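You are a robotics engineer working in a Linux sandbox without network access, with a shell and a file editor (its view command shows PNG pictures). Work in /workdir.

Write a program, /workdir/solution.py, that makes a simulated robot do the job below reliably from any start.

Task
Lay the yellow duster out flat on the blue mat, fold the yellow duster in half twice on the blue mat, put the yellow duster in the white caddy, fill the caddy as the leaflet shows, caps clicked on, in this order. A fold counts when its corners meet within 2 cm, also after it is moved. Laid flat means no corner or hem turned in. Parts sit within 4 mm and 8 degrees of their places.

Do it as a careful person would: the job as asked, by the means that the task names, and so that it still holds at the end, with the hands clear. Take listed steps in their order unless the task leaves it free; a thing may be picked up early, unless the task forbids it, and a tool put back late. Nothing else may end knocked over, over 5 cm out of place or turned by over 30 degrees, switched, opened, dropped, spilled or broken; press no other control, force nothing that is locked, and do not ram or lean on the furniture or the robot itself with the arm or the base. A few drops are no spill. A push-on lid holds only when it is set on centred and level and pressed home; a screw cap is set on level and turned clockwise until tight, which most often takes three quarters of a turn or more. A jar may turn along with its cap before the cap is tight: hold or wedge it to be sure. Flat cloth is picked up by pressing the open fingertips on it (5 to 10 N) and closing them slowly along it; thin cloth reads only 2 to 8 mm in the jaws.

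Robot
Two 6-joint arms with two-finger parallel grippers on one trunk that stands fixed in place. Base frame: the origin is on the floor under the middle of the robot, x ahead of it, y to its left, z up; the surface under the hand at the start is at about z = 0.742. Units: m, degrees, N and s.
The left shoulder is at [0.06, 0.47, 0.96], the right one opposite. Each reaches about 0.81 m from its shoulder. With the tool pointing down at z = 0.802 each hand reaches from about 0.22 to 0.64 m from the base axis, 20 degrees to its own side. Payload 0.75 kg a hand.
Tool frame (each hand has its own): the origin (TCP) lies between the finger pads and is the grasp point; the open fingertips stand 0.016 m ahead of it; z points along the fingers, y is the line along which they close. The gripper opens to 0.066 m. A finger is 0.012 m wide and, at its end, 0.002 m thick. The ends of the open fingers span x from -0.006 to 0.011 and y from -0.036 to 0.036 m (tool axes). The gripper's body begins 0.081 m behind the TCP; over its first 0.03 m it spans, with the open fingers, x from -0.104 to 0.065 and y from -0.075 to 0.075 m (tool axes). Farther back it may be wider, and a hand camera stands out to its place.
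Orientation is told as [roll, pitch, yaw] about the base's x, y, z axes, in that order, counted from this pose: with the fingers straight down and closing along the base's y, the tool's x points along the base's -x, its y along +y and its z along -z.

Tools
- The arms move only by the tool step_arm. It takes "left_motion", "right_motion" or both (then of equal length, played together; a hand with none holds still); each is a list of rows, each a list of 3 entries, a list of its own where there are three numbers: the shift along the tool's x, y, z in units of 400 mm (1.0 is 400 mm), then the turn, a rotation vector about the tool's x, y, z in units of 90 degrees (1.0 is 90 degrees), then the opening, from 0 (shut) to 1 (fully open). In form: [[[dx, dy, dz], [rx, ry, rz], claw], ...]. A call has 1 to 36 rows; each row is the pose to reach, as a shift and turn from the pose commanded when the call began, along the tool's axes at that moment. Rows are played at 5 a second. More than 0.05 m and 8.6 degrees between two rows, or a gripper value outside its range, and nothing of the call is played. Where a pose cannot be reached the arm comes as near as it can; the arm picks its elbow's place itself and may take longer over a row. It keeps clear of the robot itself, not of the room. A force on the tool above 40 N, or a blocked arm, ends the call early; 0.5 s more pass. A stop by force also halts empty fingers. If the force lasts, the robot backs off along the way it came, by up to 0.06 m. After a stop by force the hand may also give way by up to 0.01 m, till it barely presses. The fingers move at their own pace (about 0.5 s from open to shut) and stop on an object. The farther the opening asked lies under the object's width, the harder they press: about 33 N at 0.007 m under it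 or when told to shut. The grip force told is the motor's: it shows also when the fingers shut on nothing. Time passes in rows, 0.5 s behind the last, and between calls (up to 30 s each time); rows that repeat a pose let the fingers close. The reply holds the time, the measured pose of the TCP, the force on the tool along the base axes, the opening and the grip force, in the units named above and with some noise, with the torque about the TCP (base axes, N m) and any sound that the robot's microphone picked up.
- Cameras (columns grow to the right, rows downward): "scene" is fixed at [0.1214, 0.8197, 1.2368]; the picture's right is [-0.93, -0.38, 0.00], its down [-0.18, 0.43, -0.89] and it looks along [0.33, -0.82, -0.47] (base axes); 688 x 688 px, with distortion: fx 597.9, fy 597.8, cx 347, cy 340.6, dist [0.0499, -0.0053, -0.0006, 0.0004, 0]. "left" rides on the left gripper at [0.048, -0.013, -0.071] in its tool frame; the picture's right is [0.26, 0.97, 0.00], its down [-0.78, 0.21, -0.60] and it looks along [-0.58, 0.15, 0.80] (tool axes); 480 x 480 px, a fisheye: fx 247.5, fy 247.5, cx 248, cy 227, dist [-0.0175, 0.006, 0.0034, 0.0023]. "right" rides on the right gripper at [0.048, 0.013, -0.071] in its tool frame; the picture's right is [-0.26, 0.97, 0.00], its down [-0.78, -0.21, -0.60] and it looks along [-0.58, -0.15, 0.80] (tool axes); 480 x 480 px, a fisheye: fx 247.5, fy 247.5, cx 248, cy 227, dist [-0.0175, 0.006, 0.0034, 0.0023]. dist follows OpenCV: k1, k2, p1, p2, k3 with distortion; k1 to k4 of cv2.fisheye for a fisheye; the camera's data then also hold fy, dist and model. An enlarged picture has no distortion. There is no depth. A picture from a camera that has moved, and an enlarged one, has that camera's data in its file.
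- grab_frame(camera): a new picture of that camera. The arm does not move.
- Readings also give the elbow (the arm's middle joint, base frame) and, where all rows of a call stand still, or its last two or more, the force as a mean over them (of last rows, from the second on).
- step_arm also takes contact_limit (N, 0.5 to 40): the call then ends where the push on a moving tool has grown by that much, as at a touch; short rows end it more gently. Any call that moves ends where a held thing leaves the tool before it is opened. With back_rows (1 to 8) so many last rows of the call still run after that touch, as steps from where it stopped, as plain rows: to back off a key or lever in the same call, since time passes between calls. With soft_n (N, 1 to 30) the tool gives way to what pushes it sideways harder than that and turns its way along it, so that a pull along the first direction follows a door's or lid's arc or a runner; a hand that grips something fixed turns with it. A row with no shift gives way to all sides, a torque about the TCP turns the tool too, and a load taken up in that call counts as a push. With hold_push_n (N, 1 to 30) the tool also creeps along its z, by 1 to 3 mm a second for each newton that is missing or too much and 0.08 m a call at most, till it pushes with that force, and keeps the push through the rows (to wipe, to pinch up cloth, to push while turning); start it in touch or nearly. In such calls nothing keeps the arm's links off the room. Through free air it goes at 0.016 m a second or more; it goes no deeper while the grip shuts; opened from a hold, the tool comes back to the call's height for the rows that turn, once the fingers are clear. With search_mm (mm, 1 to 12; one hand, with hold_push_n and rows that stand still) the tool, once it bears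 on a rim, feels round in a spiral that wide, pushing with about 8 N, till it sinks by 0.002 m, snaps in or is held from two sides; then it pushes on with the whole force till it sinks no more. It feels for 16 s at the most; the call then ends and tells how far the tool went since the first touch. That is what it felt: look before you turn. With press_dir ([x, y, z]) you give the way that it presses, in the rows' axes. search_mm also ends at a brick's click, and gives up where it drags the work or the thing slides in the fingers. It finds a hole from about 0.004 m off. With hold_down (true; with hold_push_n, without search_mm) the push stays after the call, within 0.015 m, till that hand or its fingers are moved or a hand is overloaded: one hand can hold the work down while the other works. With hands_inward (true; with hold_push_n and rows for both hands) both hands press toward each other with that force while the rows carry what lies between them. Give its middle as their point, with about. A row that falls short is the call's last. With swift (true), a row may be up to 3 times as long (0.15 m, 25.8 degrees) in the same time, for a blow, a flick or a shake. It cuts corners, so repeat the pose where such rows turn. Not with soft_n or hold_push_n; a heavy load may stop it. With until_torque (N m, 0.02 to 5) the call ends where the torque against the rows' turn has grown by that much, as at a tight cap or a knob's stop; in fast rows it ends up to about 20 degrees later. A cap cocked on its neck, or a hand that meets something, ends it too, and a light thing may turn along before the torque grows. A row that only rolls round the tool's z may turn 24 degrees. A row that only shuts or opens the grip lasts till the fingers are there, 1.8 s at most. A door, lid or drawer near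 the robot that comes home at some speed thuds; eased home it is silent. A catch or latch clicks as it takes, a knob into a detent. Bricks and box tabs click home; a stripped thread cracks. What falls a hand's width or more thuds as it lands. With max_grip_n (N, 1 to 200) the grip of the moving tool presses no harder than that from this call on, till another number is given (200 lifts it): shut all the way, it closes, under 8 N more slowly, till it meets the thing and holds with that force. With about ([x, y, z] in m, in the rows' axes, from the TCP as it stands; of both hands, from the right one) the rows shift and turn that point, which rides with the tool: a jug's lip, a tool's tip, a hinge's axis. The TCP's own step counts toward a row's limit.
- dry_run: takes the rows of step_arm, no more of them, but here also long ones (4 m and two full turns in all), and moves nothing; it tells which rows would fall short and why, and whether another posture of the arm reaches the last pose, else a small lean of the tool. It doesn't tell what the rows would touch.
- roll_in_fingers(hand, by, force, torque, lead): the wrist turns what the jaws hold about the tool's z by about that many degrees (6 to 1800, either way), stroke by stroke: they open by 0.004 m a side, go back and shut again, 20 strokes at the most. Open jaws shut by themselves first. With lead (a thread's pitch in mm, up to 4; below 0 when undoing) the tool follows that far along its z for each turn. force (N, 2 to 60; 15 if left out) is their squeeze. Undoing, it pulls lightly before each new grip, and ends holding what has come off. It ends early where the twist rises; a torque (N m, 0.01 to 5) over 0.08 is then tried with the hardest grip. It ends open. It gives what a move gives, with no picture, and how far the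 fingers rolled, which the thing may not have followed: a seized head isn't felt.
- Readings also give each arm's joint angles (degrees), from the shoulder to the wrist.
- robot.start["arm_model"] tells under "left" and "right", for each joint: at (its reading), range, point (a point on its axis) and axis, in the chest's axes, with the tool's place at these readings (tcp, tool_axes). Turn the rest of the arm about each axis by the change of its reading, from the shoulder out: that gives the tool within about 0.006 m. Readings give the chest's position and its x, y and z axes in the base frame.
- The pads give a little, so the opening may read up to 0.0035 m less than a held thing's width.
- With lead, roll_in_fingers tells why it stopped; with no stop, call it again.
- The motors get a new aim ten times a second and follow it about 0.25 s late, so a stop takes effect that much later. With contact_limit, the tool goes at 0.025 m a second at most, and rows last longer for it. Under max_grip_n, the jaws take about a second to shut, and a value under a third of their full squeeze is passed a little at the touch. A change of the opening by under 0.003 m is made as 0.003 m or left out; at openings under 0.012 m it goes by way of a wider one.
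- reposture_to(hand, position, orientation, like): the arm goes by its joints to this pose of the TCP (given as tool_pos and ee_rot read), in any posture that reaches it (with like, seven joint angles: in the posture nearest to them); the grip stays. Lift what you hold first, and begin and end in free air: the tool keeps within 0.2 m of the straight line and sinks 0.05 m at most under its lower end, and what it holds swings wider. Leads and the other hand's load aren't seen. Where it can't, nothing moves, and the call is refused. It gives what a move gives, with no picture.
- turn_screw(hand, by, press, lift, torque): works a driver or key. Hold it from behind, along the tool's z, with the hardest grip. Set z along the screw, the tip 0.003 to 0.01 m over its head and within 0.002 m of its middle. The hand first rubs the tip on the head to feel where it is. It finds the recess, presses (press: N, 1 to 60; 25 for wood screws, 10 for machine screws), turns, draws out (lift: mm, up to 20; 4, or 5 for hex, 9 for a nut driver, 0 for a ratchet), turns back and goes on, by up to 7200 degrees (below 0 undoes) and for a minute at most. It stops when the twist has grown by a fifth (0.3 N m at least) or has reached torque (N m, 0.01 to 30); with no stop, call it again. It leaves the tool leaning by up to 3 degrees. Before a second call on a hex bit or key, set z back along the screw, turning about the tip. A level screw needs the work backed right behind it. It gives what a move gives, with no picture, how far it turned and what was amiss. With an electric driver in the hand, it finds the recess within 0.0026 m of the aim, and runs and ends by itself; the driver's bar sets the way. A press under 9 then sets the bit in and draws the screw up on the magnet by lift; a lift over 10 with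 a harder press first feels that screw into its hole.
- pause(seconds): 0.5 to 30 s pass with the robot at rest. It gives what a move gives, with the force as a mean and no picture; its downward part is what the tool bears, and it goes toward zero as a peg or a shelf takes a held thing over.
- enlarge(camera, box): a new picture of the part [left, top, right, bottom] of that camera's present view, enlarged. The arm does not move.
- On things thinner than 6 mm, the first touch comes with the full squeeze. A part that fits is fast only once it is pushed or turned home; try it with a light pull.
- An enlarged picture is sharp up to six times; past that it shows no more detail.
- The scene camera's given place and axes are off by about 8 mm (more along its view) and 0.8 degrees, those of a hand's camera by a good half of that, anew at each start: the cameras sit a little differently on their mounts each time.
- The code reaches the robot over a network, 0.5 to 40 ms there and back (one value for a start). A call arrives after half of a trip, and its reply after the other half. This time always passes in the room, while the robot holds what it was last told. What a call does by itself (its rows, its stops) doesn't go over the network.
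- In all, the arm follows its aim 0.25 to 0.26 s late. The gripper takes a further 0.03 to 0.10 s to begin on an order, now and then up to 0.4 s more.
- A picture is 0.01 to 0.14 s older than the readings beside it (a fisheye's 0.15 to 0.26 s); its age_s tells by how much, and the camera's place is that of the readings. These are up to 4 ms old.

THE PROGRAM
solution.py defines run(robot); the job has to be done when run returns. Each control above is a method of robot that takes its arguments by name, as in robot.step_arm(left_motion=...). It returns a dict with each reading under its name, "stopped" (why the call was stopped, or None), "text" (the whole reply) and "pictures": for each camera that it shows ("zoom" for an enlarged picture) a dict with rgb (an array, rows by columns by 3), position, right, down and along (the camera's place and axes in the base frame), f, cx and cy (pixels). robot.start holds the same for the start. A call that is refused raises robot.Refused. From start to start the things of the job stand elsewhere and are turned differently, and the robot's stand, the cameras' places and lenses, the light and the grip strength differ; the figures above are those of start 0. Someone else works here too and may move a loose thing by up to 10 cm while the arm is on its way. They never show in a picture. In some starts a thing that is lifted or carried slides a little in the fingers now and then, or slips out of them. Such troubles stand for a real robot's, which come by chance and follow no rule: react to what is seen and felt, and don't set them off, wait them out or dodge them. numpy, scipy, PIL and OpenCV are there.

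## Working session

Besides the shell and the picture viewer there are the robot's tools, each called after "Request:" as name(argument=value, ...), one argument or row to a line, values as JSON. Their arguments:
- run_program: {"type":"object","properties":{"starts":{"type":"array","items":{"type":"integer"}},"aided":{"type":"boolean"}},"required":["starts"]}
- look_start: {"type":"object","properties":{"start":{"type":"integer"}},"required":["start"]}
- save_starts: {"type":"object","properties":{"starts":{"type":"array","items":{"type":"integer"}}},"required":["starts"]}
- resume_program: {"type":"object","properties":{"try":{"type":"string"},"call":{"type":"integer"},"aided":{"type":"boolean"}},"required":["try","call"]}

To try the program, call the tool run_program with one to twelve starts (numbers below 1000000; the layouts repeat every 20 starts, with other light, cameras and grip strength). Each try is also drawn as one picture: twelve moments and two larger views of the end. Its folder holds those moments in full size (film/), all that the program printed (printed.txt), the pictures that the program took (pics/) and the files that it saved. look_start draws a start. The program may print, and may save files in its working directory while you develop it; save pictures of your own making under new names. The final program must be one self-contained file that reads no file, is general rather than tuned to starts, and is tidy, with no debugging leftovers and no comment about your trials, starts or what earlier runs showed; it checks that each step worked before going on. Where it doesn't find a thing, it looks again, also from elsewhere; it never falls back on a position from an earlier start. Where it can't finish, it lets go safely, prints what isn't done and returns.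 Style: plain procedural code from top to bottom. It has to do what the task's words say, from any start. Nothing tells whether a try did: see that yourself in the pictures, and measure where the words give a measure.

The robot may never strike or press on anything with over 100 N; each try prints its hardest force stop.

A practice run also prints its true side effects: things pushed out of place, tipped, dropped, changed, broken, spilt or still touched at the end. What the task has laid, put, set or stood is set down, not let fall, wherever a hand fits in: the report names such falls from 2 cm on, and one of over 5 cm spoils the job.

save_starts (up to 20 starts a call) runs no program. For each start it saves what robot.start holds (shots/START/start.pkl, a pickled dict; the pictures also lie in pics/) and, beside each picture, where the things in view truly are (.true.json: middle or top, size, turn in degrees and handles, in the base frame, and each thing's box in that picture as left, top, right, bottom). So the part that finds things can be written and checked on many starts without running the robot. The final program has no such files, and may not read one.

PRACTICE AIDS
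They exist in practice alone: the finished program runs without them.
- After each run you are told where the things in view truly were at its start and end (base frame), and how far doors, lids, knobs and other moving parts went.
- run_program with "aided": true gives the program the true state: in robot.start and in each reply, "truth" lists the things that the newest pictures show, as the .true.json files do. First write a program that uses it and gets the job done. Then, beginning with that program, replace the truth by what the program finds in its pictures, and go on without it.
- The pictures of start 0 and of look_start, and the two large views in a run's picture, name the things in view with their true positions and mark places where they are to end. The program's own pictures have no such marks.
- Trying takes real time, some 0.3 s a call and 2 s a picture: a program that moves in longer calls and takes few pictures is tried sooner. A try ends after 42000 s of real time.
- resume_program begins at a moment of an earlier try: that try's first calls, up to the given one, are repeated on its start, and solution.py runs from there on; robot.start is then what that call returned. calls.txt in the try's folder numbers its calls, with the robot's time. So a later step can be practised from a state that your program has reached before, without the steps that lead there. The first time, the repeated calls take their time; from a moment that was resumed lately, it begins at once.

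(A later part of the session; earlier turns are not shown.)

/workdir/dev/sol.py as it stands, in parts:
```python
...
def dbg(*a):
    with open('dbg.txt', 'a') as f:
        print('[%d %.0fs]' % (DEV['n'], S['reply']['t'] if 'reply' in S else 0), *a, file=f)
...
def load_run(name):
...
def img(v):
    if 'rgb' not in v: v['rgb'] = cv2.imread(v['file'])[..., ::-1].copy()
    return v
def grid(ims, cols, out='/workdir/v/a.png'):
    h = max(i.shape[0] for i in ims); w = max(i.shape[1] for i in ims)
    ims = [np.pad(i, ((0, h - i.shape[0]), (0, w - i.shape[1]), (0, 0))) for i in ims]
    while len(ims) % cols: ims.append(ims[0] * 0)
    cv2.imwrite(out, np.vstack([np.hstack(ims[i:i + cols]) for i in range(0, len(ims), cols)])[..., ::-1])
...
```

```bash
cd /workdir && cat dev/pk6.py; grep -n "P lifted\|P hang\|P down" runs/045_start5529/dbg.txt | cut -c1-150; ls runs/045_start5529/*.png | head -80 | xargs -n1 basename | tr '\n' ' '
```

```text
import sys,glob,os,re
sys.path.insert(0,'/workdir/dev')
from sol import *
ims=[]
for pat in sys.argv[2:]:
  for d in sorted(glob.glob('/workdir/runs/'+pat)):
    log,views=load_run(os.path.basename(d)); load_truth(log)
    for f in sorted(glob.glob(d+'/cloth_*.pkl')):
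        c=pickle.load(open(f,'rb'))
        if c['tag'] not in sys.argv[1].split(','): continue
        c['views']=[img(v) for v in views if v['n'] in c['views']]; c['tips']=[]
        im=plan_image(c,c['marks'],0.19,360); cv2.putText(im,'%s n%d %s'%(d[-4:],c['views'][0]['n'],c['tag']),(3,12),0,0.42,(255,255,255),1); ims.append(im)
grid(ims,3 if len(ims)%3==0 and len(ims)<10 else 6 if len(ims)>12 else 4)
34:[107 170s] P hang w 0.0023 f 17.0 F [3.6, -5.1, -0.7] miss [-0.6, 1.2, 1.0]
36:[109 173s] P down w 0.0023 f 17.2 F [-6.2, 2.4, 1.9] miss [2.8, 1.5, 1.4]
67:[173 245s] P lifted w 0.0016 f 18.0 F [0.2, 0.1, -3.4] miss [0.9, 0.3, 0.7]
69:[175 248s] P hang w 0.0016 f 17.8 F [1.6, -5.6, -1.3] miss [-0.7, -1.8, 1.6]
71:[177 251s] P down w 0.0016 f 18.3 F [-2.5, 11.6, 3.2] miss [-0.5, 0.3, 5.4]
132:[320 479s] P hang w 0.0023 f 17.6 F [4.5, -3.4, -1.2] miss [-1.0, 2.1, -0.5]
134:[322 482s] P down w 0.0023 f 17.7 F [-6.0, 3.7, 2.0] miss [0.2, -0.4, 0.3]
153:[358 523s] P lifted w 0.0023 f 18.3 F [2.2, -6.7, -3.4] miss [-0.2, -0.5, -7.2]
155:[360 527s] P hang w 0.0023 f 18.3 F [1.3, -6.1, -1.8] miss [1.7, -1.8, -4.7]
157:[362 530s] P down w 0.0023 f 18.1 F [-2.7, 11.9, 2.2] miss [-0.6, 1.1, -5.9]
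207:[490 738s] P hang w 0.0022 f 16.6 F [3.6, -4.4, -0.7] miss [1.4, -0.4, 1.4]
209:[492 741s] P down w 0.0022 f 16.5 F [-6.7, 3.8, 1.4] miss [-0.3, 0.3, 2.6]
229:[533 788s] P lifted w 0.0029 f 15.4 F [3.4, -7.3, -4.4] miss [0.0, -0.9, 1.7]
231:[535 792s] P hang w 0.0023 f 17.8 F [3.0, -5.0, 0.0] miss [0.0, -2.6, -0.5]
233:[537 795s] P down w 0.0023 f 18.1 F [-1.4, 11.4, 1.8] miss [-1.7, 0.0, 0.6]
film.png peek_0108.png peek_0110.png peek_0174.png peek_0176.png peek_0178.png peek_0225.png peek_0227.png peek_0321.png peek_0323.png peek_0359.png peek_0361.png peek_0363.png peek_0491.png peek_0493.png peek_0534.png peek_0536.png peek_0538.png peek_0596.png peek_0607.png peek_0609.png snap_0037.png snap_0050.png snap_0065.png snap_0081.png snap_0101.png snap_0115.png snap_0155.png snap_0187.png snap_0214.png snap_0218.png snap_0233.png snap_0235.png snap_0248.png snap_0263.png snap_0279.png snap_0296.png snap_0314.png snap_0328.png snap_0343.png snap_0370.png snap_0383.png snap_0398.png snap_0414.png snap_0433.png snap_0449.png snap_0465.png snap_0484.png snap_0498.png snap_0513.png snap_0543.png snap_0585.png snap_0589.png snap_0601.png snap_0615.png 
```

```bash
cd /workdir && cat > dev/pk7.py <<'E'
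import sys,glob,os,re
sys.path.insert(0,'/workdir/dev')
from sol import *
ims=[]
size=int(sys.argv[1])
for spec in sys.argv[2:]:
    name,k=spec.split(':'); d=glob.glob('/workdir/runs/'+name)[0]
    log,views=load_run(os.path.basename(d)); txt=open(d+'/dbg.txt').read()
    n=[int(x) for x in re.findall(r'\[(\d+) \d+s\] P lifted',txt)][int(k)]
    vs=[v for v in views if v['n']<=n][-1:]+[v for v in views if v['n']>n][:3]
    for v in vs:
        im=cv2.resize(img(v)['rgb'],(size,size),interpolation=cv2.INTER_AREA); cv2.putText(im,'%s %d'%(d[-4:],v['n']),(3,14),0,0.5,(255,255,255),1); ims.append(im)
grid(ims,4)
E
python3 dev/pk7.py 380 045_start5529:1 045_start5529:2 045_start5537:1 045_start5537:0
```

```text
(no output)
```

View /workdir/v/a.png

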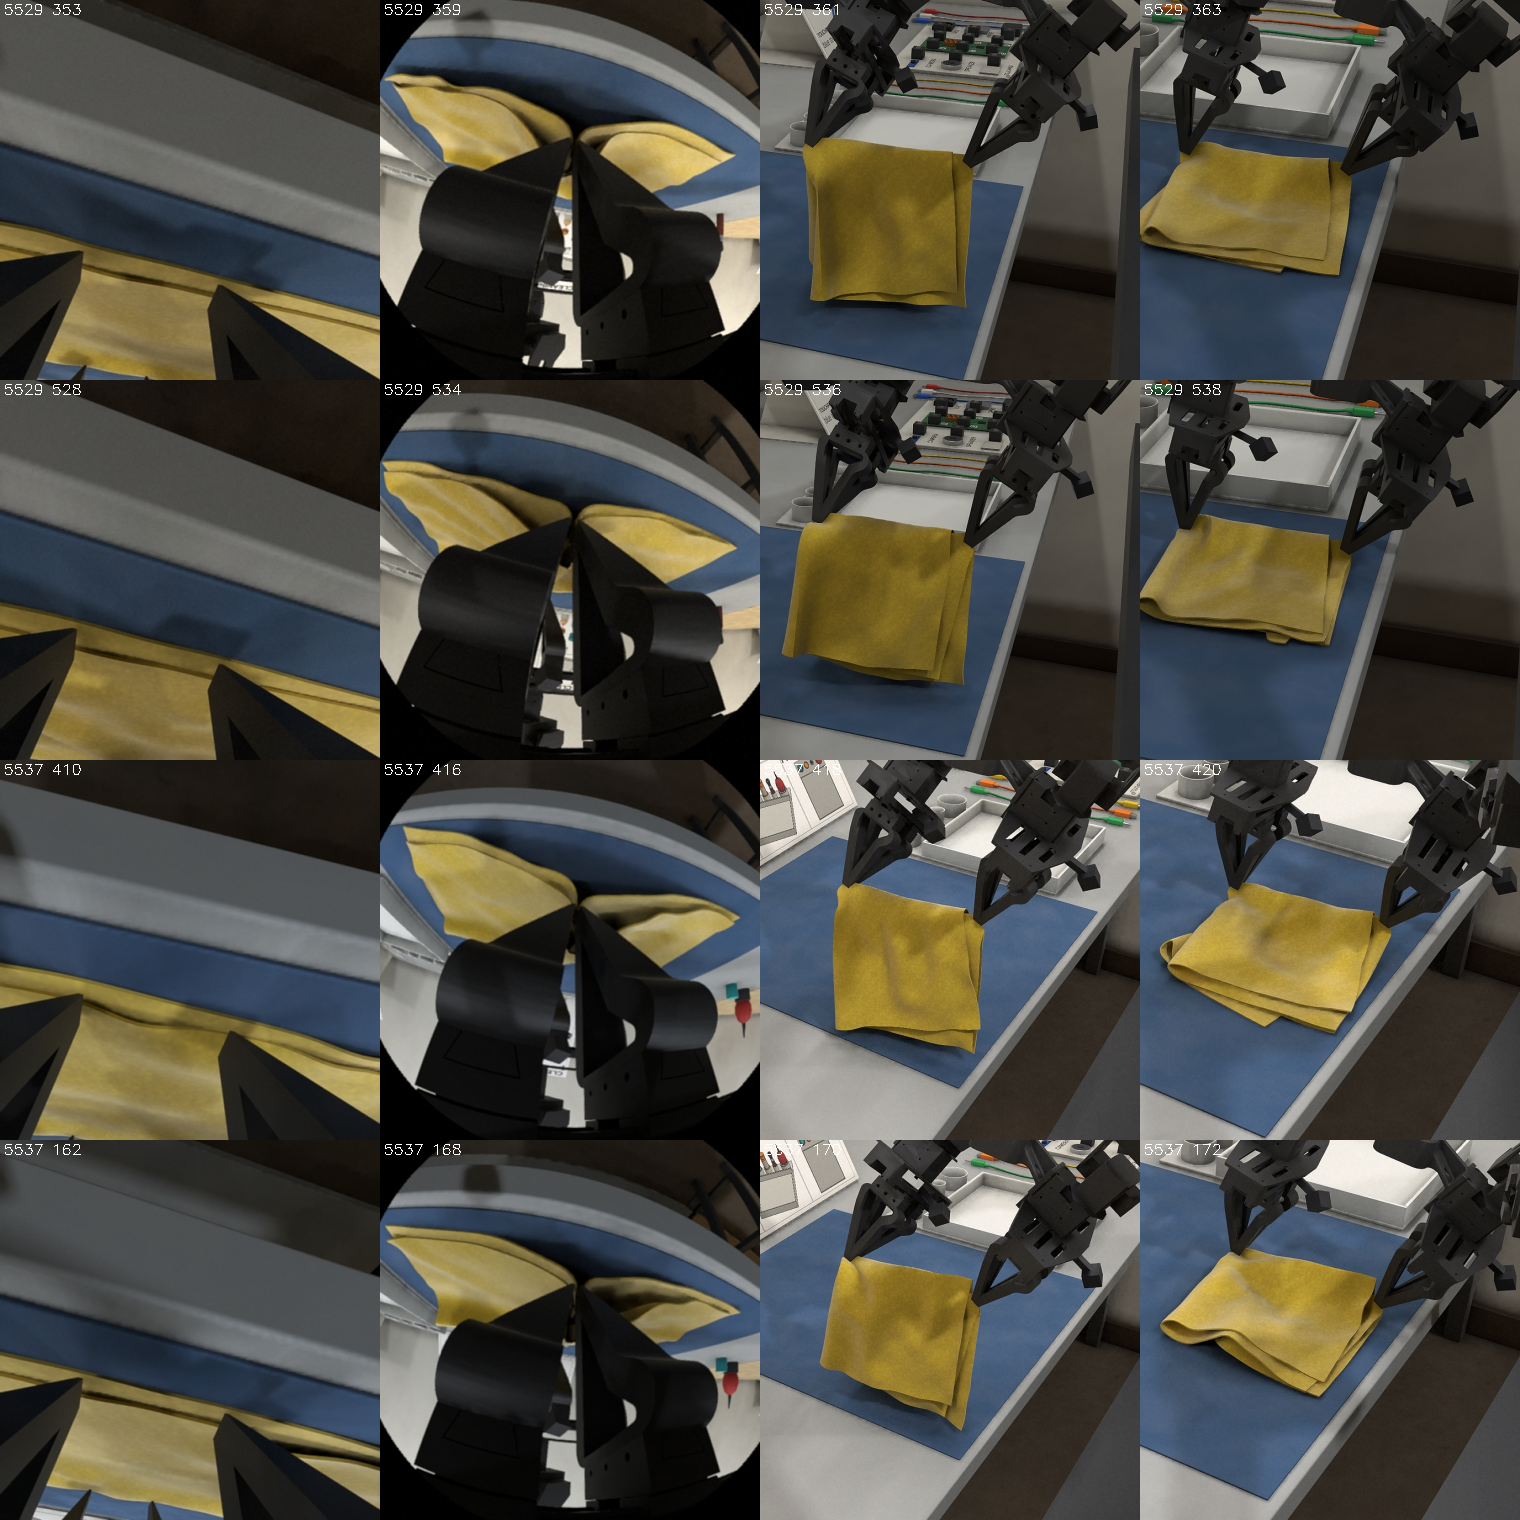

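```bash
cd /workdir && ls -d runs/0{11,12,13,14,15,16,22,23,24,25,36,37,38,39}*; cat dev/old_twist.txt; echo ------; cat dev/old_tent.txt; for r in 022 023 024 025; do echo == $r; cat runs/${r}*/dbg.txt | cut -c1-170 | head -20; ls runs/${r}*/ runs/${r}*/film runs/${r}*/pics | tr '\n' ' '; done
```

```text
runs/011_start403
runs/012_start403
runs/013_start403
runs/014_start403
runs/015_start403
runs/016_start403
runs/022_start403
runs/023_start403
runs/024_start403
runs/025_start403
runs/036_start4317
runs/037_start4317
runs/038_start4317
runs/039_start4317


# ---------------------------------------------------------------- folding the duster and putting it away


def by_nearness(corners):
    """Near left, near right, far left and far right corner."""
    turns = [np.roll(corners, -i, 0) for i in range(4)]
    near_left, near_right, far_right, far_left = max(turns, key=lambda c: unit(c[2] + c[3] - c[0] - c[1])[0])
    return {"left": near_left, "right": near_right}, {"left": far_left, "right": far_right}


def near_corner_poses(cloth, inset, wider=0.0, least=0):
    near, far = by_nearness(cloth["corners"])
    inward = {h: unit(unit(far[h] - near[h]) + unit(near[OTHER[h]] - near[h])) for h in HANDS}
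    found = pair_poses({h: [(cost + max(0, least - lean_of(goal[1])[1]) / 10, goal) for cost, goal in corner_options(h, near[h], inward[h], inset, 3, None, wider)] for h in HANDS})
    return found and found[1]


def first_fold(cloth):
    """Lift the duster by the middles of its sides, so that it falls in half, and lay it down lengthwise."""
    near, far = by_nearness(cloth["corners"])
    middles = {h: (near[h] + far[h]) / 2 for h in HANDS}
    across = unit(middles["left"] - middles["right"])
    outer = "right" if S["mat"][0] < 0.54 or S["mat"][1] < 0.05 else "left"
    side, S["ridge"] = SIDE[outer], outer
    found = pair_poses({h: pinch_options(h, middles[h] - SIDE[h] * 0.013 * across, angle_of(across), V['mid'], 20, side * 90) for h in HANDS})
    if not found or not pinch(found[1]):
        return False
    x = S["mat"][0] - MAT_HALF[0] + 0.015 + SIDE_LENGTH / 2
    end = np.array([x, S["mat"][1] + np.clip(side * 0.085 - S["mat"][1], 0.025 - MAT_HALF[1], MAT_HALF[1] - 0.025)])
    start = end - [max(0, x - 0.48), side * 0.19]
    span = held_span()
    hang_up(start, 0.17, 90 - side * 90)
    tcloth('hang')  #DBG
    lay_down(start, end, 0.17, span)
    return True


def lean_of(R):
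    """A tool's heading, tilt and twist, as facing takes them."""
    tilt = np.degrees(np.arccos(np.clip(-R[2, 2], -1, 1)))
    heading = angle_of(R[:, 2]) if tilt > 1 else yaw_of(R)
    return np.array([heading, tilt, wrap(yaw_of(R) - heading)])


def second_fold(cloth):
    """Carry the strip's near end in an arc onto its far end, the wrists turning it over on the way."""
    near, far = by_nearness(cloth["corners"])
    goals = near_corner_poses(cloth, V['inset2'], V['wider2'], V['tilt0'])
    dbg('poses', *[lean_of(g[1]).round() for g in (goals or {}).values()])  #DBG
    if not goals or not pinch(goals):
        return False
    tcloth('lifted')  #DBG
    ways = {}
    for hand in HANDS:
        start, first = grip_of(hand)[0], lean_of(S["aim"][hand][1])
        along, inset = unit(far[hand] - near[hand]), start - near[hand]
        end = far[hand] + inset - (2 * (inset @ along) + V['short']) * along - [0, SIDE[hand] * V['slack2'] / 2]
        for heading in range(V['h1'], 30, -5):
            last = np.array([-SIDE[hand] * heading, V['tilt1'], SIDE[hand] * V['twist']])
            if reachable(hand, *tips_at(end, MAT_Z + V['low'], facing(*last), 0)[:2], 0.008):
                break
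        dbg(hand, first.round(), last, start, end)  #DBG
        rise = 0.42 * norm(end - start)
        ways[hand] = [tips_at(start + t * (end - start), MAT_Z + max(h * rise, V['low']), facing(*(first + turn * (last - first))), 0.0)
                      for t, h, turn in ((0.12, 0.42, 0.1), (0.22, 0.66, 0.25), (0.35, 0.88, 0.45), (0.5, 1, 0.65), (0.68, 0.88, 0.85), (0.88, 0.6, 1), (1, 0, 1))]
    dbg('gap', way_gap(ways))  #DBG
    move({h: way[:1] for h, way in ways.items()}, step=0.03, hold=1); [look(h) for h in HANDS]; tcloth('up')  #DBG
    move({h: way[1:4] for h, way in ways.items()}, step=0.03)
    look('scene', box_round(cloth['centre'], 0.12, 0.9)); tcloth('mid')  #DBG
    move({h: way[4:] for h, way in ways.items()}, step=0.025)
    settle(HANDS, 0.002, 1)
    dbg('folded', *[(width(h), grip_of(h)[0].round(3), (miss(h) * 1000).round(1)) for h in HANDS])  #DBG
    look('scene', box_round(end, 0.09, 0.8)); tcloth('held'); [look(h, box_round(grip_of(h)[0], 0.04)) for h in HANDS]  #DBG
    set_jaws({h: 0.025 for h in HANDS})
    move({h: (S["aim"][h][0] - 0.05 * S["aim"][h][1][:, 2],) for h in HANDS}, step=0.02)
    return True


def put_away(cloth, stack):
    """Take the folded duster up by its four corners and lay it in the tray."""
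    corners, centre = cloth["corners"], cloth["centre"]
    travel({"left": rest_pose("left")})
    at = corners[norm(corners - stack).argmin()]
    options = corner_options("right", at, unit(centre - at), V['inset3'], 3, None, JAW - 2 * V['inset3'] + 0.004)
    dbg('poses', *[(round(np.degrees(np.arccos(-g[1][2, 2]))), round(yaw_of(g[1]))) for _, g in options[:1]])  #DBG
    if not options or not pinch({"right": options[0][1]}):
        return False
    tcloth('lifted')  #DBG
    here, yaw = grip_of("right")
    turn = wrap(S["caddy"][2] + 45 - angle_of(at - centre), 90)
    out, tray = direction(angle_of(at - centre) + turn), caddy_point([0, 0])
    start, end = tray - (norm(at - centre) + 0.003) * out, tray + norm(here - centre) * out
    length = norm(end - start)
    carry({"right": [(here + 0.4 * (centre - here), 0.5 * length, yaw), (centre, length + 0.06, yaw), (start, length + 0.06, yaw + turn)]}, hold=2)
    tcloth('over'); look('scene', box_round(start, 0.15, 1.0))  #DBG
    carry({"right": [(start + t * (end - start), max(0.03, h * length), yaw + turn) for t, h in ((0, 1.08), (0.15, 0.85), (0.6, 0.42), (1, 0))]}, step=0.025)
    let_go(["right"])
    return True
------


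# ---------------------------------------------------------------- folding the duster and putting it away


def by_nearness(corners):
    """Near left, near right, far left and far right corner."""
    turns = [np.roll(corners, -i, 0) for i in range(4)]
    near_left, near_right, far_right, far_left = max(turns, key=lambda c: unit(c[2] + c[3] - c[0] - c[1])[0])
    return {"left": near_left, "right": near_right}, {"left": far_left, "right": far_right}


def near_corner_poses(cloth, inset, wider=0.0):
    near, far = by_nearness(cloth["corners"])
    inward = {h: unit(unit(far[h] - near[h]) + unit(near[OTHER[h]] - near[h])) for h in HANDS}
    found = pair_poses({h: corner_options(h, near[h], inward[h], inset, 3, None, wider) for h in HANDS})
    return found and found[1]


def first_fold(cloth):
    """Lift the duster by the middles of its sides, so that it falls in half, and lay it down lengthwise."""
    near, far = by_nearness(cloth["corners"])
    middles = {h: (near[h] + far[h]) / 2 for h in HANDS}
    across = unit(middles["left"] - middles["right"])
    outer = "right" if S["mat"][0] < 0.54 or S["mat"][1] < 0.05 else "left"
    side, S["ridge"] = SIDE[outer], outer
    found = pair_poses({h: pinch_options(h, middles[h] - SIDE[h] * 0.013 * across, angle_of(across), V['mid'], 20, side * 90) for h in HANDS})
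    if not found or not pinch(found[1]):
        return False
    x = S["mat"][0] - MAT_HALF[0] + 0.015 + SIDE_LENGTH / 2
    end = np.array([x, S["mat"][1] + np.clip(side * 0.085 - S["mat"][1], 0.025 - MAT_HALF[1], MAT_HALF[1] - 0.025)])
    start = end - [max(0, x - 0.48), side * 0.19]
    span = held_span()
    hang_up(start, 0.17, 90 - side * 90)
    tcloth('hang')  #DBG
    lay_down(start, end, 0.17, span)
    return True


def second_fold(cloth):
    """Lift the strip by its middle, so that it falls in half, and lay it down toward the robot."""
    near, far = by_nearness(cloth["corners"])
    closed, loose = S["ridge"], OTHER[S["ridge"]]
    middles = {h: (near[h] + far[h]) / 2 for h in HANDS}
    out, across = unit(middles[loose] - middles[closed]), norm(middles[loose] - middles[closed])
    options = pinch_options(closed, middles[closed] + V['c_in'] * out, angle_of(out), V['c_open'], 20)
    if not options or not pinch({closed: options[0][1]}):
        return False
    here, yaw = grip_of(closed)
    length = across - V['c_in']
    goal = pinch_options(loose, middles[loose] - 0.02 * out, angle_of(out), JAW, 20)[0][1]
    travel({loose: raised((goal[0] + at_height(0.05 * out, 0), *goal[1:]), 0.08)})
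    for height in V['tent']:
        move({closed: holding(closed, middles[loose] - np.sqrt(length ** 2 - height ** 2) * out, height, yaw, 30, 1)}, step=0.015, hold=1)
        look('scene', box_round(cloth['centre'], 0.12, 0.85)); view = look(loose, box_round(middles[loose], 0.1, 0.85)); tcloth('tent')  #DBG
    line = middles[loose] + np.arange(0.04, -0.06, -0.001)[:, None] * out
    seen = sample(cloth_mask(view).astype(np.float32), project(view, np.c_[line, np.full(len(line), MAT_Z + 0.003)])[None])[0]
    edge = line[np.argmax(seen > 0.5)]
    dbg('edge', edge, middles[loose])  #DBG
    held = arm_balls(closed, *S["aim"][closed])
    goal = next(g for _, g in pinch_options(loose, edge - V['m_in'] * out, angle_of(out), V['m_open'], 20)
                if min(gap(arm_balls(loose, *raised(g, z)), held) for z in (0, 0.05)) > 0.012)
    dbg('pose', round(np.degrees(np.arccos(-goal[1][2, 2]))), round(yaw_of(goal[1])))  #DBG
    goal = raised(goal, V['hover'])
    move({loose: [raised(goal, 0.05), raised(goal, 0.012), goal]}, step=0.03)
    settle([loose], 0.001, 2)
    look(loose, box_round(edge, 0.04)); dbg('miss', miss(loose))  #DBG
    set_jaws({loose: 0.0}, hold=1, max_grip_n=V['grip'])
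    dbg('shut', width(loose), S['reply'][loose + '_grip_force']); tcloth()  #DBG
    if not has_cloth(loose):
        return False
    look('scene', box_round(cloth['centre'], 0.12, 0.85)); look(loose, box_round(middles[loose], 0.05)); tcloth('both')  #DBG
    span = length - V['m_in'] - V['slack2']
    middle = (grip_of("left")[0] + grip_of("right")[0]) / 2
    end = np.array([max(S["mat"][0] - MAT_HALF[0] + 0.03, 0.35), cloth["centre"][1]])
    carry(line_ways([(middle, 0.11, 90, span, 0), (end + [0.19, 0], 0.175, 90, span, 0)]), step=0.02, hold=2)
    look('scene', box_round(end + [0.19, 0], 0.12, 0.95)); tcloth('hang')  #DBG
    lay_down(end + [0.19, 0], end, 0.175, span)
    return True


def put_away(cloth, stack):
    """Take the folded duster up by its four corners and lay it in the tray."""
    corners, centre = cloth["corners"], cloth["centre"]
    travel({"left": rest_pose("left")})
    at = corners[norm(corners - stack).argmin()]
    options = corner_options("right", at, unit(centre - at), V['inset3'], 3, None, JAW - 2 * V['inset3'] + 0.004)
    dbg('poses', *[(round(np.degrees(np.arccos(-g[1][2, 2]))), round(yaw_of(g[1]))) for _, g in options[:1]])  #DBG
    if not options or not pinch({"right": options[0][1]}):
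        return False
    tcloth('lifted')  #DBG
    here, yaw = grip_of("right")
    turn = wrap(S["caddy"][2] + 45 - angle_of(at - centre), 90)
    out, tray = direction(angle_of(at - centre) + turn), caddy_point([0, 0])
    start, end = tray - (norm(at - centre) + 0.003) * out, tray + norm(here - centre) * out
    length = norm(end - start)
    carry({"right": [(here + 0.4 * (centre - here), 0.5 * length, yaw), (centre, length + 0.06, yaw), (start, length + 0.06, yaw + turn)]}, hold=2)
    tcloth('over'); look('scene', box_round(start, 0.15, 1.0))  #DBG
    carry({"right": [(start + t * (end - start), max(0.03, h * length), yaw + turn) for t, h in ((0, 1.08), (0.15, 0.85), (0.6, 0.42), (1, 0))]}, step=0.025)
    let_go(["right"])
    return True
== 022
[131 194s] [[0.357, -0.124], [0.666, -0.131], [0.674, 0.026], [0.349, 0.029]]
[131 194s] poses [-44.  30.   0.] [46. 27.  0.]
[135 203s] pinched 4.2 ('l', 12.0, 0.0014, 17.4) ('r', 13.2, 0.0035, 17.1)
[136 205s] lifted ('l', 0.0014, 16.8) ('r', 0.0035, 17.0)
[136 205s] lifted open 0.47 top 0.788 [[0.659, 0.023, 0.743], [0.349, 0.0, 0.744], [0.363, 0.011, 0.783], [0.66, 0.023, 0.749]]
[136 205s] left [-44.  30.   0.] [-40  48 170] [0.3643 0.0143] [0.6434 0.0086]
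[136 205s] right [46. 27.  0.] [  75   48 -170] [ 0.3716 -0.1094] [ 0.6368 -0.1121]
[136 205s] gap 0.04232694607892674
[138 208s] mid open 0.28 top 0.878 [[0.659, 0.023, 0.743], [0.472, -0.089, 0.747], [0.498, 0.021, 0.866], [0.66, 0.023, 0.749]]
[140 212s] folded (0.0018, array([0.643, 0.009]), array([ 4.3,  6.3, -0.2])) (0.0035, array([ 0.637, -0.112]), array([ 3.1, -6.2, -0.9]))
[141 212s] held open 0.23 top 0.8 [[0.659, 0.023, 0.743], [0.546, -0.08, 0.783], [0.629, 0.016, 0.772], [0.66, 0.023, 0.749]]
[150 225s] F2 True [176.0, 186.0, 36.0, 5.0, 36.0, 176.0]
[150 225s]  open 0.27 top 0.778 [[0.659, 0.023, 0.743], [0.531, -0.096, 0.762], [0.688, 0.001, 0.743], [0.66, 0.023, 0.748]]
[150 225s] CHECKPOINT f2 150
[150 225s] wall 240
runs/022_start403/: calls.txt ck_f2.pkl cloth_0131.pkl cloth_0150.pkl dbg.txt film.png log.pkl printed.txt snap_0131.png snap_0150.png solution.py == 023
[131 194s] [[0.357, -0.124], [0.667, -0.131], [0.673, 0.026], [0.348, 0.028]]
[131 194s] poses [-44.  30.   0.] [46. 27.  0.]
[135 203s] pinched 4.1 ('l', 7.5, 0.0028, 17.3) ('r', 12.4, 0.0077, 19.2)
[136 204s] lifted ('l', 0.0028, 18.3) ('r', 0.0077, 19.4)
[136 204s] lifted open 0.44 top 0.797 [[0.647, 0.026, 0.743], [0.364, 0.007, 0.766], [0.363, 0.008, 0.795], [0.646, 0.03, 0.749]]
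[136 204s] left [-44.  30.   0.] [-50  46 170] [0.3693 0.008 ] [0.6271 0.0045]
[136 204s] right [46. 27.  0.] [  75   46 -170] [ 0.3772 -0.1036] [ 0.6223 -0.1068]
[136 204s] gap 0.030225301130463407
[139 206s] up open 0.41 top 0.812 [[0.646, 0.026, 0.743], [0.393, 0.006, 0.784], [0.394, 0.012, 0.812], [0.645, 0.029, 0.749]]
[141 210s] mid open 0.3 top 0.874 [[0.646, 0.026, 0.743], [0.489, -0.006, 0.855], [0.484, 0.02, 0.87], [0.645, 0.029, 0.749]]
[143 213s] folded (0.0028, array([0.627, 0.004]), array([6.3, 7.1, 1.4])) (0.0032, array([ 0.622, -0.107]), array([ 1.8, -5.7, -2.9]))
[144 213s] held open 0.23 top 0.808 [[0.646, 0.026, 0.743], [0.621, -0.002, 0.778], [0.606, 0.02, 0.783], [0.645, 0.029, 0.749]]
[153 222s] F2 True [51.0, 53.0, 41.0, 5.0, 37.0, 51.0]
[153 222s]  open 0.26 top 0.783 [[0.646, 0.026, 0.743], [0.643, -0.005, 0.783], [0.677, 0.005, 0.743], [0.645, 0.03, 0.746]]
[153 222s] CHECKPOINT f2 153
[153 222s] wall 219
runs/023_start403/: calls.txt ck_f2.pkl cloth_0131.pkl cloth_0153.pkl dbg.txt film.png log.pkl printed.txt snap_0131.png snap_0153.png solution.py == 024
[131 194s] [[0.357, -0.124], [0.667, -0.131], [0.673, 0.026], [0.348, 0.028]]
[133 197s] edge [0.5108 0.0335] [0.5108 0.027 ]
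[133 197s]  open 0.5 top 0.763 [[0.659, 0.025, 0.743], [0.343, 0.019, 0.745], [0.351, 0.03, 0.744], [0.669, 0.025, 0.748]]
[136 202s] dragged [-0.0023 -0.0184 -0.0049]
[138 204s] edge [0.5108 0.028 ]
[138 204s]  open 0.5 top 0.763 [[0.659, 0.024, 0.743], [0.343, 0.019, 0.744], [0.361, 0.034, 0.743], [0.663, 0.024, 0.757]]
[138 204s] poses (27, -90) (27, 90)
[142 213s] pinched 3.3 ('l', 10.6, 0.0, 25.4) ('r', 5.5, 0.0088, 16.2)
[146 219s] pinched 3.1 ('l', 11.9, 0.0, 20.7)
[146 219s] lifted ('l', 0.0, 20.7) ('r', 0.0088, 15.9)
[153 224s] F2 False [315.0, 16.0, 305.0, 7.0, 301.0, 319.0]
[153 224s]  open 0.48 top 0.763 [[0.659, 0.024, 0.743], [0.344, 0.015, 0.744], [0.358, 0.022, 0.745], [0.663, 0.022, 0.749]]
[153 224s] CHECKPOINT f2 153
[153 224s] wall 178
runs/024_start403/: calls.txt ck_f2.pkl cloth_0131.pkl cloth_0153.pkl dbg.txt film.png log.pkl printed.txt snap_0131.png snap_0153.png solution.py == 025
[131 194s] [[0.357, -0.124], [0.667, -0.131], [0.673, 0.026], [0.348, 0.028]]
[131 194s] push -89.6325465351662 -0.737277336810124
[133 197s] edge [0.5107 0.0345] [0.5108 0.027 ]
[133 197s]  open 0.5 top 0.763 [[0.659, 0.025, 0.743], [0.343, 0.019, 0.745], [0.351, 0.03, 0.744], [0.669, 0.025, 0.748]]
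[136 202s] dragged [-0.0032 -0.0019 -0.0032]
[138 204s] edge [0.5108 0.0295]
[138 204s]  open 0.5 top 0.768 [[0.659, 0.024, 0.743], [0.343, 0.019, 0.744], [0.363, 0.032, 0.743], [0.661, 0.025, 0.751]]
[138 204s] poses (25, -90) (27, 90)
[141 211s] pinched 2.3 ('l', 7.6, 0.0056, 21.5) ('r', 6.9, 0.0, 19.7)
[145 214s] STOP stopped in row 2 (right hand): the held thing left the tool; the commanded pose is now the measured one
[145 217s] pinched 2.5 ('r', 10.5, 0.0, 21.1)
[145 217s] lifted ('l', 0.0024, 16.0) ('r', 0.0, 21.1)
[154 224s] F2 False [277.0, 4.0, 285.0, 5.0, 280.0, 282.0]
[154 224s]  open 0.46 top 0.77 [[0.654, 0.028, 0.743], [0.377, 0.033, 0.743], [0.374, 0.036, 0.744], [0.659, 0.028, 0.744]]
[154 224s] CHECKPOINT f2 154
[154 224s] wall 186
runs/025_start403/: calls.txt ck_f2.pkl cloth_0131.pkl cloth_0154.pkl dbg.txt film.png log.pkl printed.txt snap_0131.png snap_0154.png solution.py ls: cannot access 'runs/022*/film': No such file or directory
ls: cannot access 'runs/022*/pics': No such file or directory
ls: cannot access 'runs/023*/film': No such file or directory
ls: cannot access 'runs/023*/pics': No such file or directory
ls: cannot access 'runs/024*/film': No such file or directory
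ls: cannot access 'runs/024*/pics': No such file or directory
ls: cannot access 'runs/025*/film': No such file or directory
ls: cannot access 'runs/025*/pics': No such file or directory
```

View /workdir/runs/022_start403/film.png

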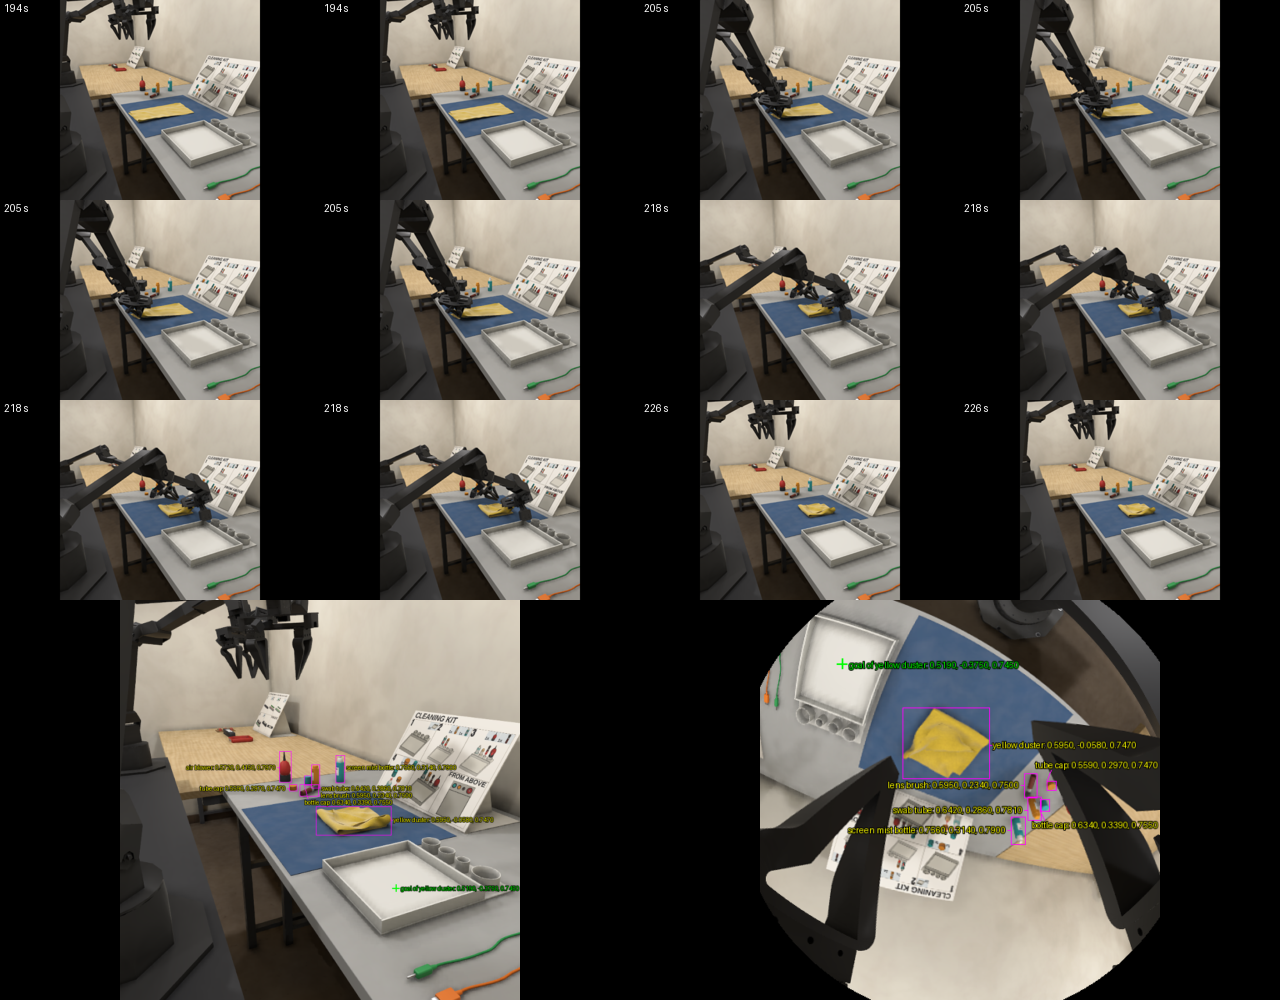

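```bash
cd /workdir && df -h /workdir | tail -1; du -sh runs; python3 mont.py v/b.png 2 420 runs/022_start403/snap_0150.png runs/023_start403/snap_0153.png; cat src/c_motion.py
```

```text
/dev/vda        252G  7.3G   74G   9% /
5.6G	runs
# ---------------------------------------------------------------- motion

FRICTION = np.radians([0.28, 0.27, 0.48, 0.14, 0.14, 0.34])     # how far a moving joint trails its command, without load


def begin(robot):
    start = robot.start
    chest = np.array(start["chest position"])
    S.clear()
    S.update(robot=robot, shoulder={}, offset={}, mount={}, mount_read={}, command={}, aim={}, lead={},
             joints={}, lens=start["pictures"], gain={}, scene_fix=np.zeros(6), parts={}, tables={}, adrift=set(), clicks=0)
    S.update({"last seen": {}, "stowed": set(), "side shift": np.zeros(3)})
    for hand in HANDS:
        S["shoulder"][hand] = np.round(chest, 2) + [0.06, 0.47 * SIDE[hand], 0]
        S["offset"][hand] = np.zeros(6)
        S["lead"][hand] = np.zeros(6)
    take_readings(start)
    for hand in HANDS:
        p, R = read_pose(hand)
        picture = start["pictures"][hand]
        S["mount_read"][hand] = (R.T @ (picture["position"] - p), R.T @ camera_axes(picture))
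        S["mount"][hand] = np.zeros(6)
        S["aim"][hand] = (p, R, min(start[hand + "_grip_width"], JAW))
        lose_track(hand)


def read_pose(hand):
    reply = S["reply"]
    R = Rotation.from_euler("xyz", reply[hand + "_ee_rot"], degrees=True).as_matrix() @ DOWN
    return np.array(reply[hand + "_tool_pos"]), R


def take_readings(reply):
    S["reply"] = reply
    S["clicks"] += any(sound in str(reply.get("heard")) for sound in ("click", "snap"))
    for hand in HANDS:
        told = np.radians(np.delete(reply[hand + "_joint angles"], 2))
        S["joints"][hand] = inverse(hand, *read_pose(hand), told)


def pose(hand):
    """Where the TCP truly is, and its axes."""
    return forward(hand, S["joints"][hand] + S["offset"][hand])[:2]


def width(hand):
    return S["reply"][hand + "_grip_width"]


def tcp_for(tips, R):
    """The TCP that puts the middle of the fingertips at tips."""
    return np.asarray(tips, float) - R @ TIP


def friction(hand, q):
    return FRICTION + [0, 0.5, 0, 0, 0, 0] * np.abs(sag(hand, q))


def command_for(hand, q):
    """The pose to command so that the motors come to the angles q."""
    return forward(hand, q - sag(hand, q) + friction(hand, q) * S["lead"][hand])[:2]


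def lose_track(hand, opening=None):
    """After a move that the robot ended or steered by itself, go on from where the hand is."""
    S["aim"][hand] = (*pose(hand), S["aim"][hand][2] if opening is None else opening)
    S["lead"][hand] = np.zeros(6)
    S["command"][hand] = command_for(hand, S["joints"][hand])
    S["adrift"].add(hand)


def find_track(hand):
    """In free air, command a pose outright, so that the commanded pose is known again and the wrist is not flipped."""
    q = inverse(hand, *read_pose(hand))
    p, R = command_for(hand, q)
    try:
        reply = S["robot"].reposture_to(hand=hand, position=p.tolist(), like=np.insert(np.degrees(q), 2, 0).tolist(),
                                        orientation=Rotation.from_matrix(R @ DOWN).as_euler("xyz", degrees=True).tolist())
    except S["robot"].Refused:
        return
    take_readings(reply)
    S["command"][hand] = (p, R)
    S["adrift"].discard(hand)


def send(rows, **options):
    """Play commanded poses (position, axes, opening), as many for each hand. Returns why it stopped, or None."""
    count = len(next(iter(rows.values())))
    size = int(np.ceil(count / np.ceil(count / 36)))
    for first in range(0, count, size):
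        motions = {}
        for hand, poses in rows.items():
            p0, R0 = S["command"][hand]
            motions[hand + "_motion"] = [
                [(R0.T @ (p - p0) / 0.4).tolist(), (rotlog(R0.T @ R) / (np.pi / 2)).tolist(),
                 float(np.clip(opening / JAW, 0, 1))] for p, R, opening in poses[first:first + size]]
        reply = S["robot"].step_arm(**motions, **options)
        take_readings(reply)
        stopped = reply["stopped"] or ("out of reach" if "out of reach" in reply["text"] else None)
        for hand, poses in rows.items():
            S["command"][hand] = poses[first:first + size][-1][:2]
            if stopped:
                lose_track(hand, poses[first:first + size][-1][2])
        if reply["stopped"] and len(rows) == 1:
            lose_track(OTHER[next(iter(rows))])       # a stop also resets the command of the hand that holds still
        if stopped:
            return stopped
    return None


def follow(paths, hold=0, **options):
    """Move through true poses, one a row, and then rest for hold rows."""
    rows = {}
    for hand, path in paths.items():
        before = inverse(hand, *S["aim"][hand][:2], S["joints"][hand])
        rows[hand] = []
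        for p, R, opening in path:
            q = inverse(hand, p, R, before)
            lead = S["lead"][hand]
            extra = (lead - np.clip(lead, -1, 1)) * np.exp(-np.abs(q - before).max() / np.radians(12))
            S["lead"][hand] = np.clip(lead + (q - before) / np.radians(0.12), np.minimum(extra, 0) - 1, np.maximum(extra, 0) + 1)
            rows[hand].append((*command_for(hand, q - S["offset"][hand]), opening))
            before = q
        S["aim"][hand] = path[-1]
    rows = split_long_rows(rows)
    return send({hand: r + [r[-1]] * hold for hand, r in rows.items()}, **options)


def blend(a, b, t):
    return a[0] + (b[0] - a[0]) * t, a[1] @ rotvec(rotlog(a[1].T @ b[1]) * t), a[2] + (b[2] - a[2]) * t


def stride(a, b, step, turn):
    return max(norm(b[0] - a[0]) / step, np.degrees(norm(rotlog(a[1].T @ b[1]))) / turn)


def split_long_rows(rows):
    last = {hand: (*S["command"][hand], r[0][2]) for hand, r in rows.items()}
    out = {hand: [] for hand in rows}
    for i in range(len(next(iter(rows.values())))):
        parts = int(max(stride(last[h], rows[h][i], 0.0495, 8.5) for h in rows)) + 1
        for hand in rows:
            out[hand] += [blend(last[hand], rows[hand][i], k / parts) for k in range(1, parts + 1)]
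            last[hand] = rows[hand][i]
    return out


def move(goals, step=0.042, turn=7.2, hold=0, **options):
    """Move hands along straight lines through waypoints (position, axes, opening); None keeps a value."""
    ways = {}
    for hand, points in goals.items():
        ways[hand] = [S["aim"][hand]]
        for point in points if isinstance(points, list) else [points]:
            point = tuple(point) + (None,) * (3 - len(point))
            ways[hand].append(tuple(old if new is None else new for old, new in zip(ways[hand][-1], point)))
    legs = max(len(way) for way in ways.values()) - 1
    for way in ways.values():
        way += [way[-1]] * (legs + 1 - len(way))
    lengths = [max(max(stride(w[i], w[i + 1], step, turn), abs(w[i + 1][2] - w[i][2]) / 0.03, 1e-3)
                   for w in ways.values()) for i in range(legs)]
    ends = np.cumsum([0] + lengths)
    count = int(np.ceil(ends[-1] + (1.0 if ends[-1] > 1 else 0)))
    pace = np.minimum(1, np.minimum(np.arange(count) + 0.7, (count - np.arange(count) - 0.5) / 1.3))
    marks = np.interp(np.cumsum(pace) / pace.sum() * ends[-1], ends, np.arange(legs + 1))
    paths = {hand: [blend(way[min(int(m), legs - 1)], way[min(int(m), legs - 1) + 1], m - min(int(m), legs - 1))
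                    for m in marks] for hand, way in ways.items()}
    return follow(paths, hold, **options)


def set_jaws(openings, rows=1, hold=0, **options):
    """Open or shut the fingers over so many rows while the arms hold their commands."""
    poses = {}
    for hand, opening in openings.items():
        p, R, before = S["aim"][hand]
        poses[hand] = [(*S["command"][hand], o) for o in list(np.linspace(before, opening, rows + 1)[1:]) + [opening] * hold]
        S["aim"][hand] = (p, R, opening)
    return send(poses, **options)


def miss(hand):
    """From where the TCP is to where it should be."""
    return S["aim"][hand][0] - pose(hand)[0]


def settle(hands, tolerance=0.001, tries=3, slack=0.0):
    """Take out what sag and friction have left of the error, in free air. The height may stay off by slack."""
    for _ in range(tries):
        rows = {}
        for hand in hands:
            p, R, opening = S["aim"][hand]
            p = p - np.clip(miss(hand)[2], -slack, slack) * UP
            if norm(p - pose(hand)[0]) < tolerance and norm(rotlog(R.T @ pose(hand)[1])) < np.radians(1):
                continue
            now = S["joints"][hand]
            q = inverse(hand, p, R, now) - S["offset"][hand]
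            lead = (inverse(hand, *S["command"][hand], now) + sag(hand, now) - now) / friction(hand, now)
            way = np.sign(q - now) * (np.abs(q - now) > np.radians(0.07))
            S["lead"][hand] = np.where(way == 0, 0.8 * lead, way * np.clip(way * lead, 0.85, 3))
            rows[hand] = [(*command_for(hand, q), opening)]
        if not rows:
            return
        send(split_long_rows(rows))
```

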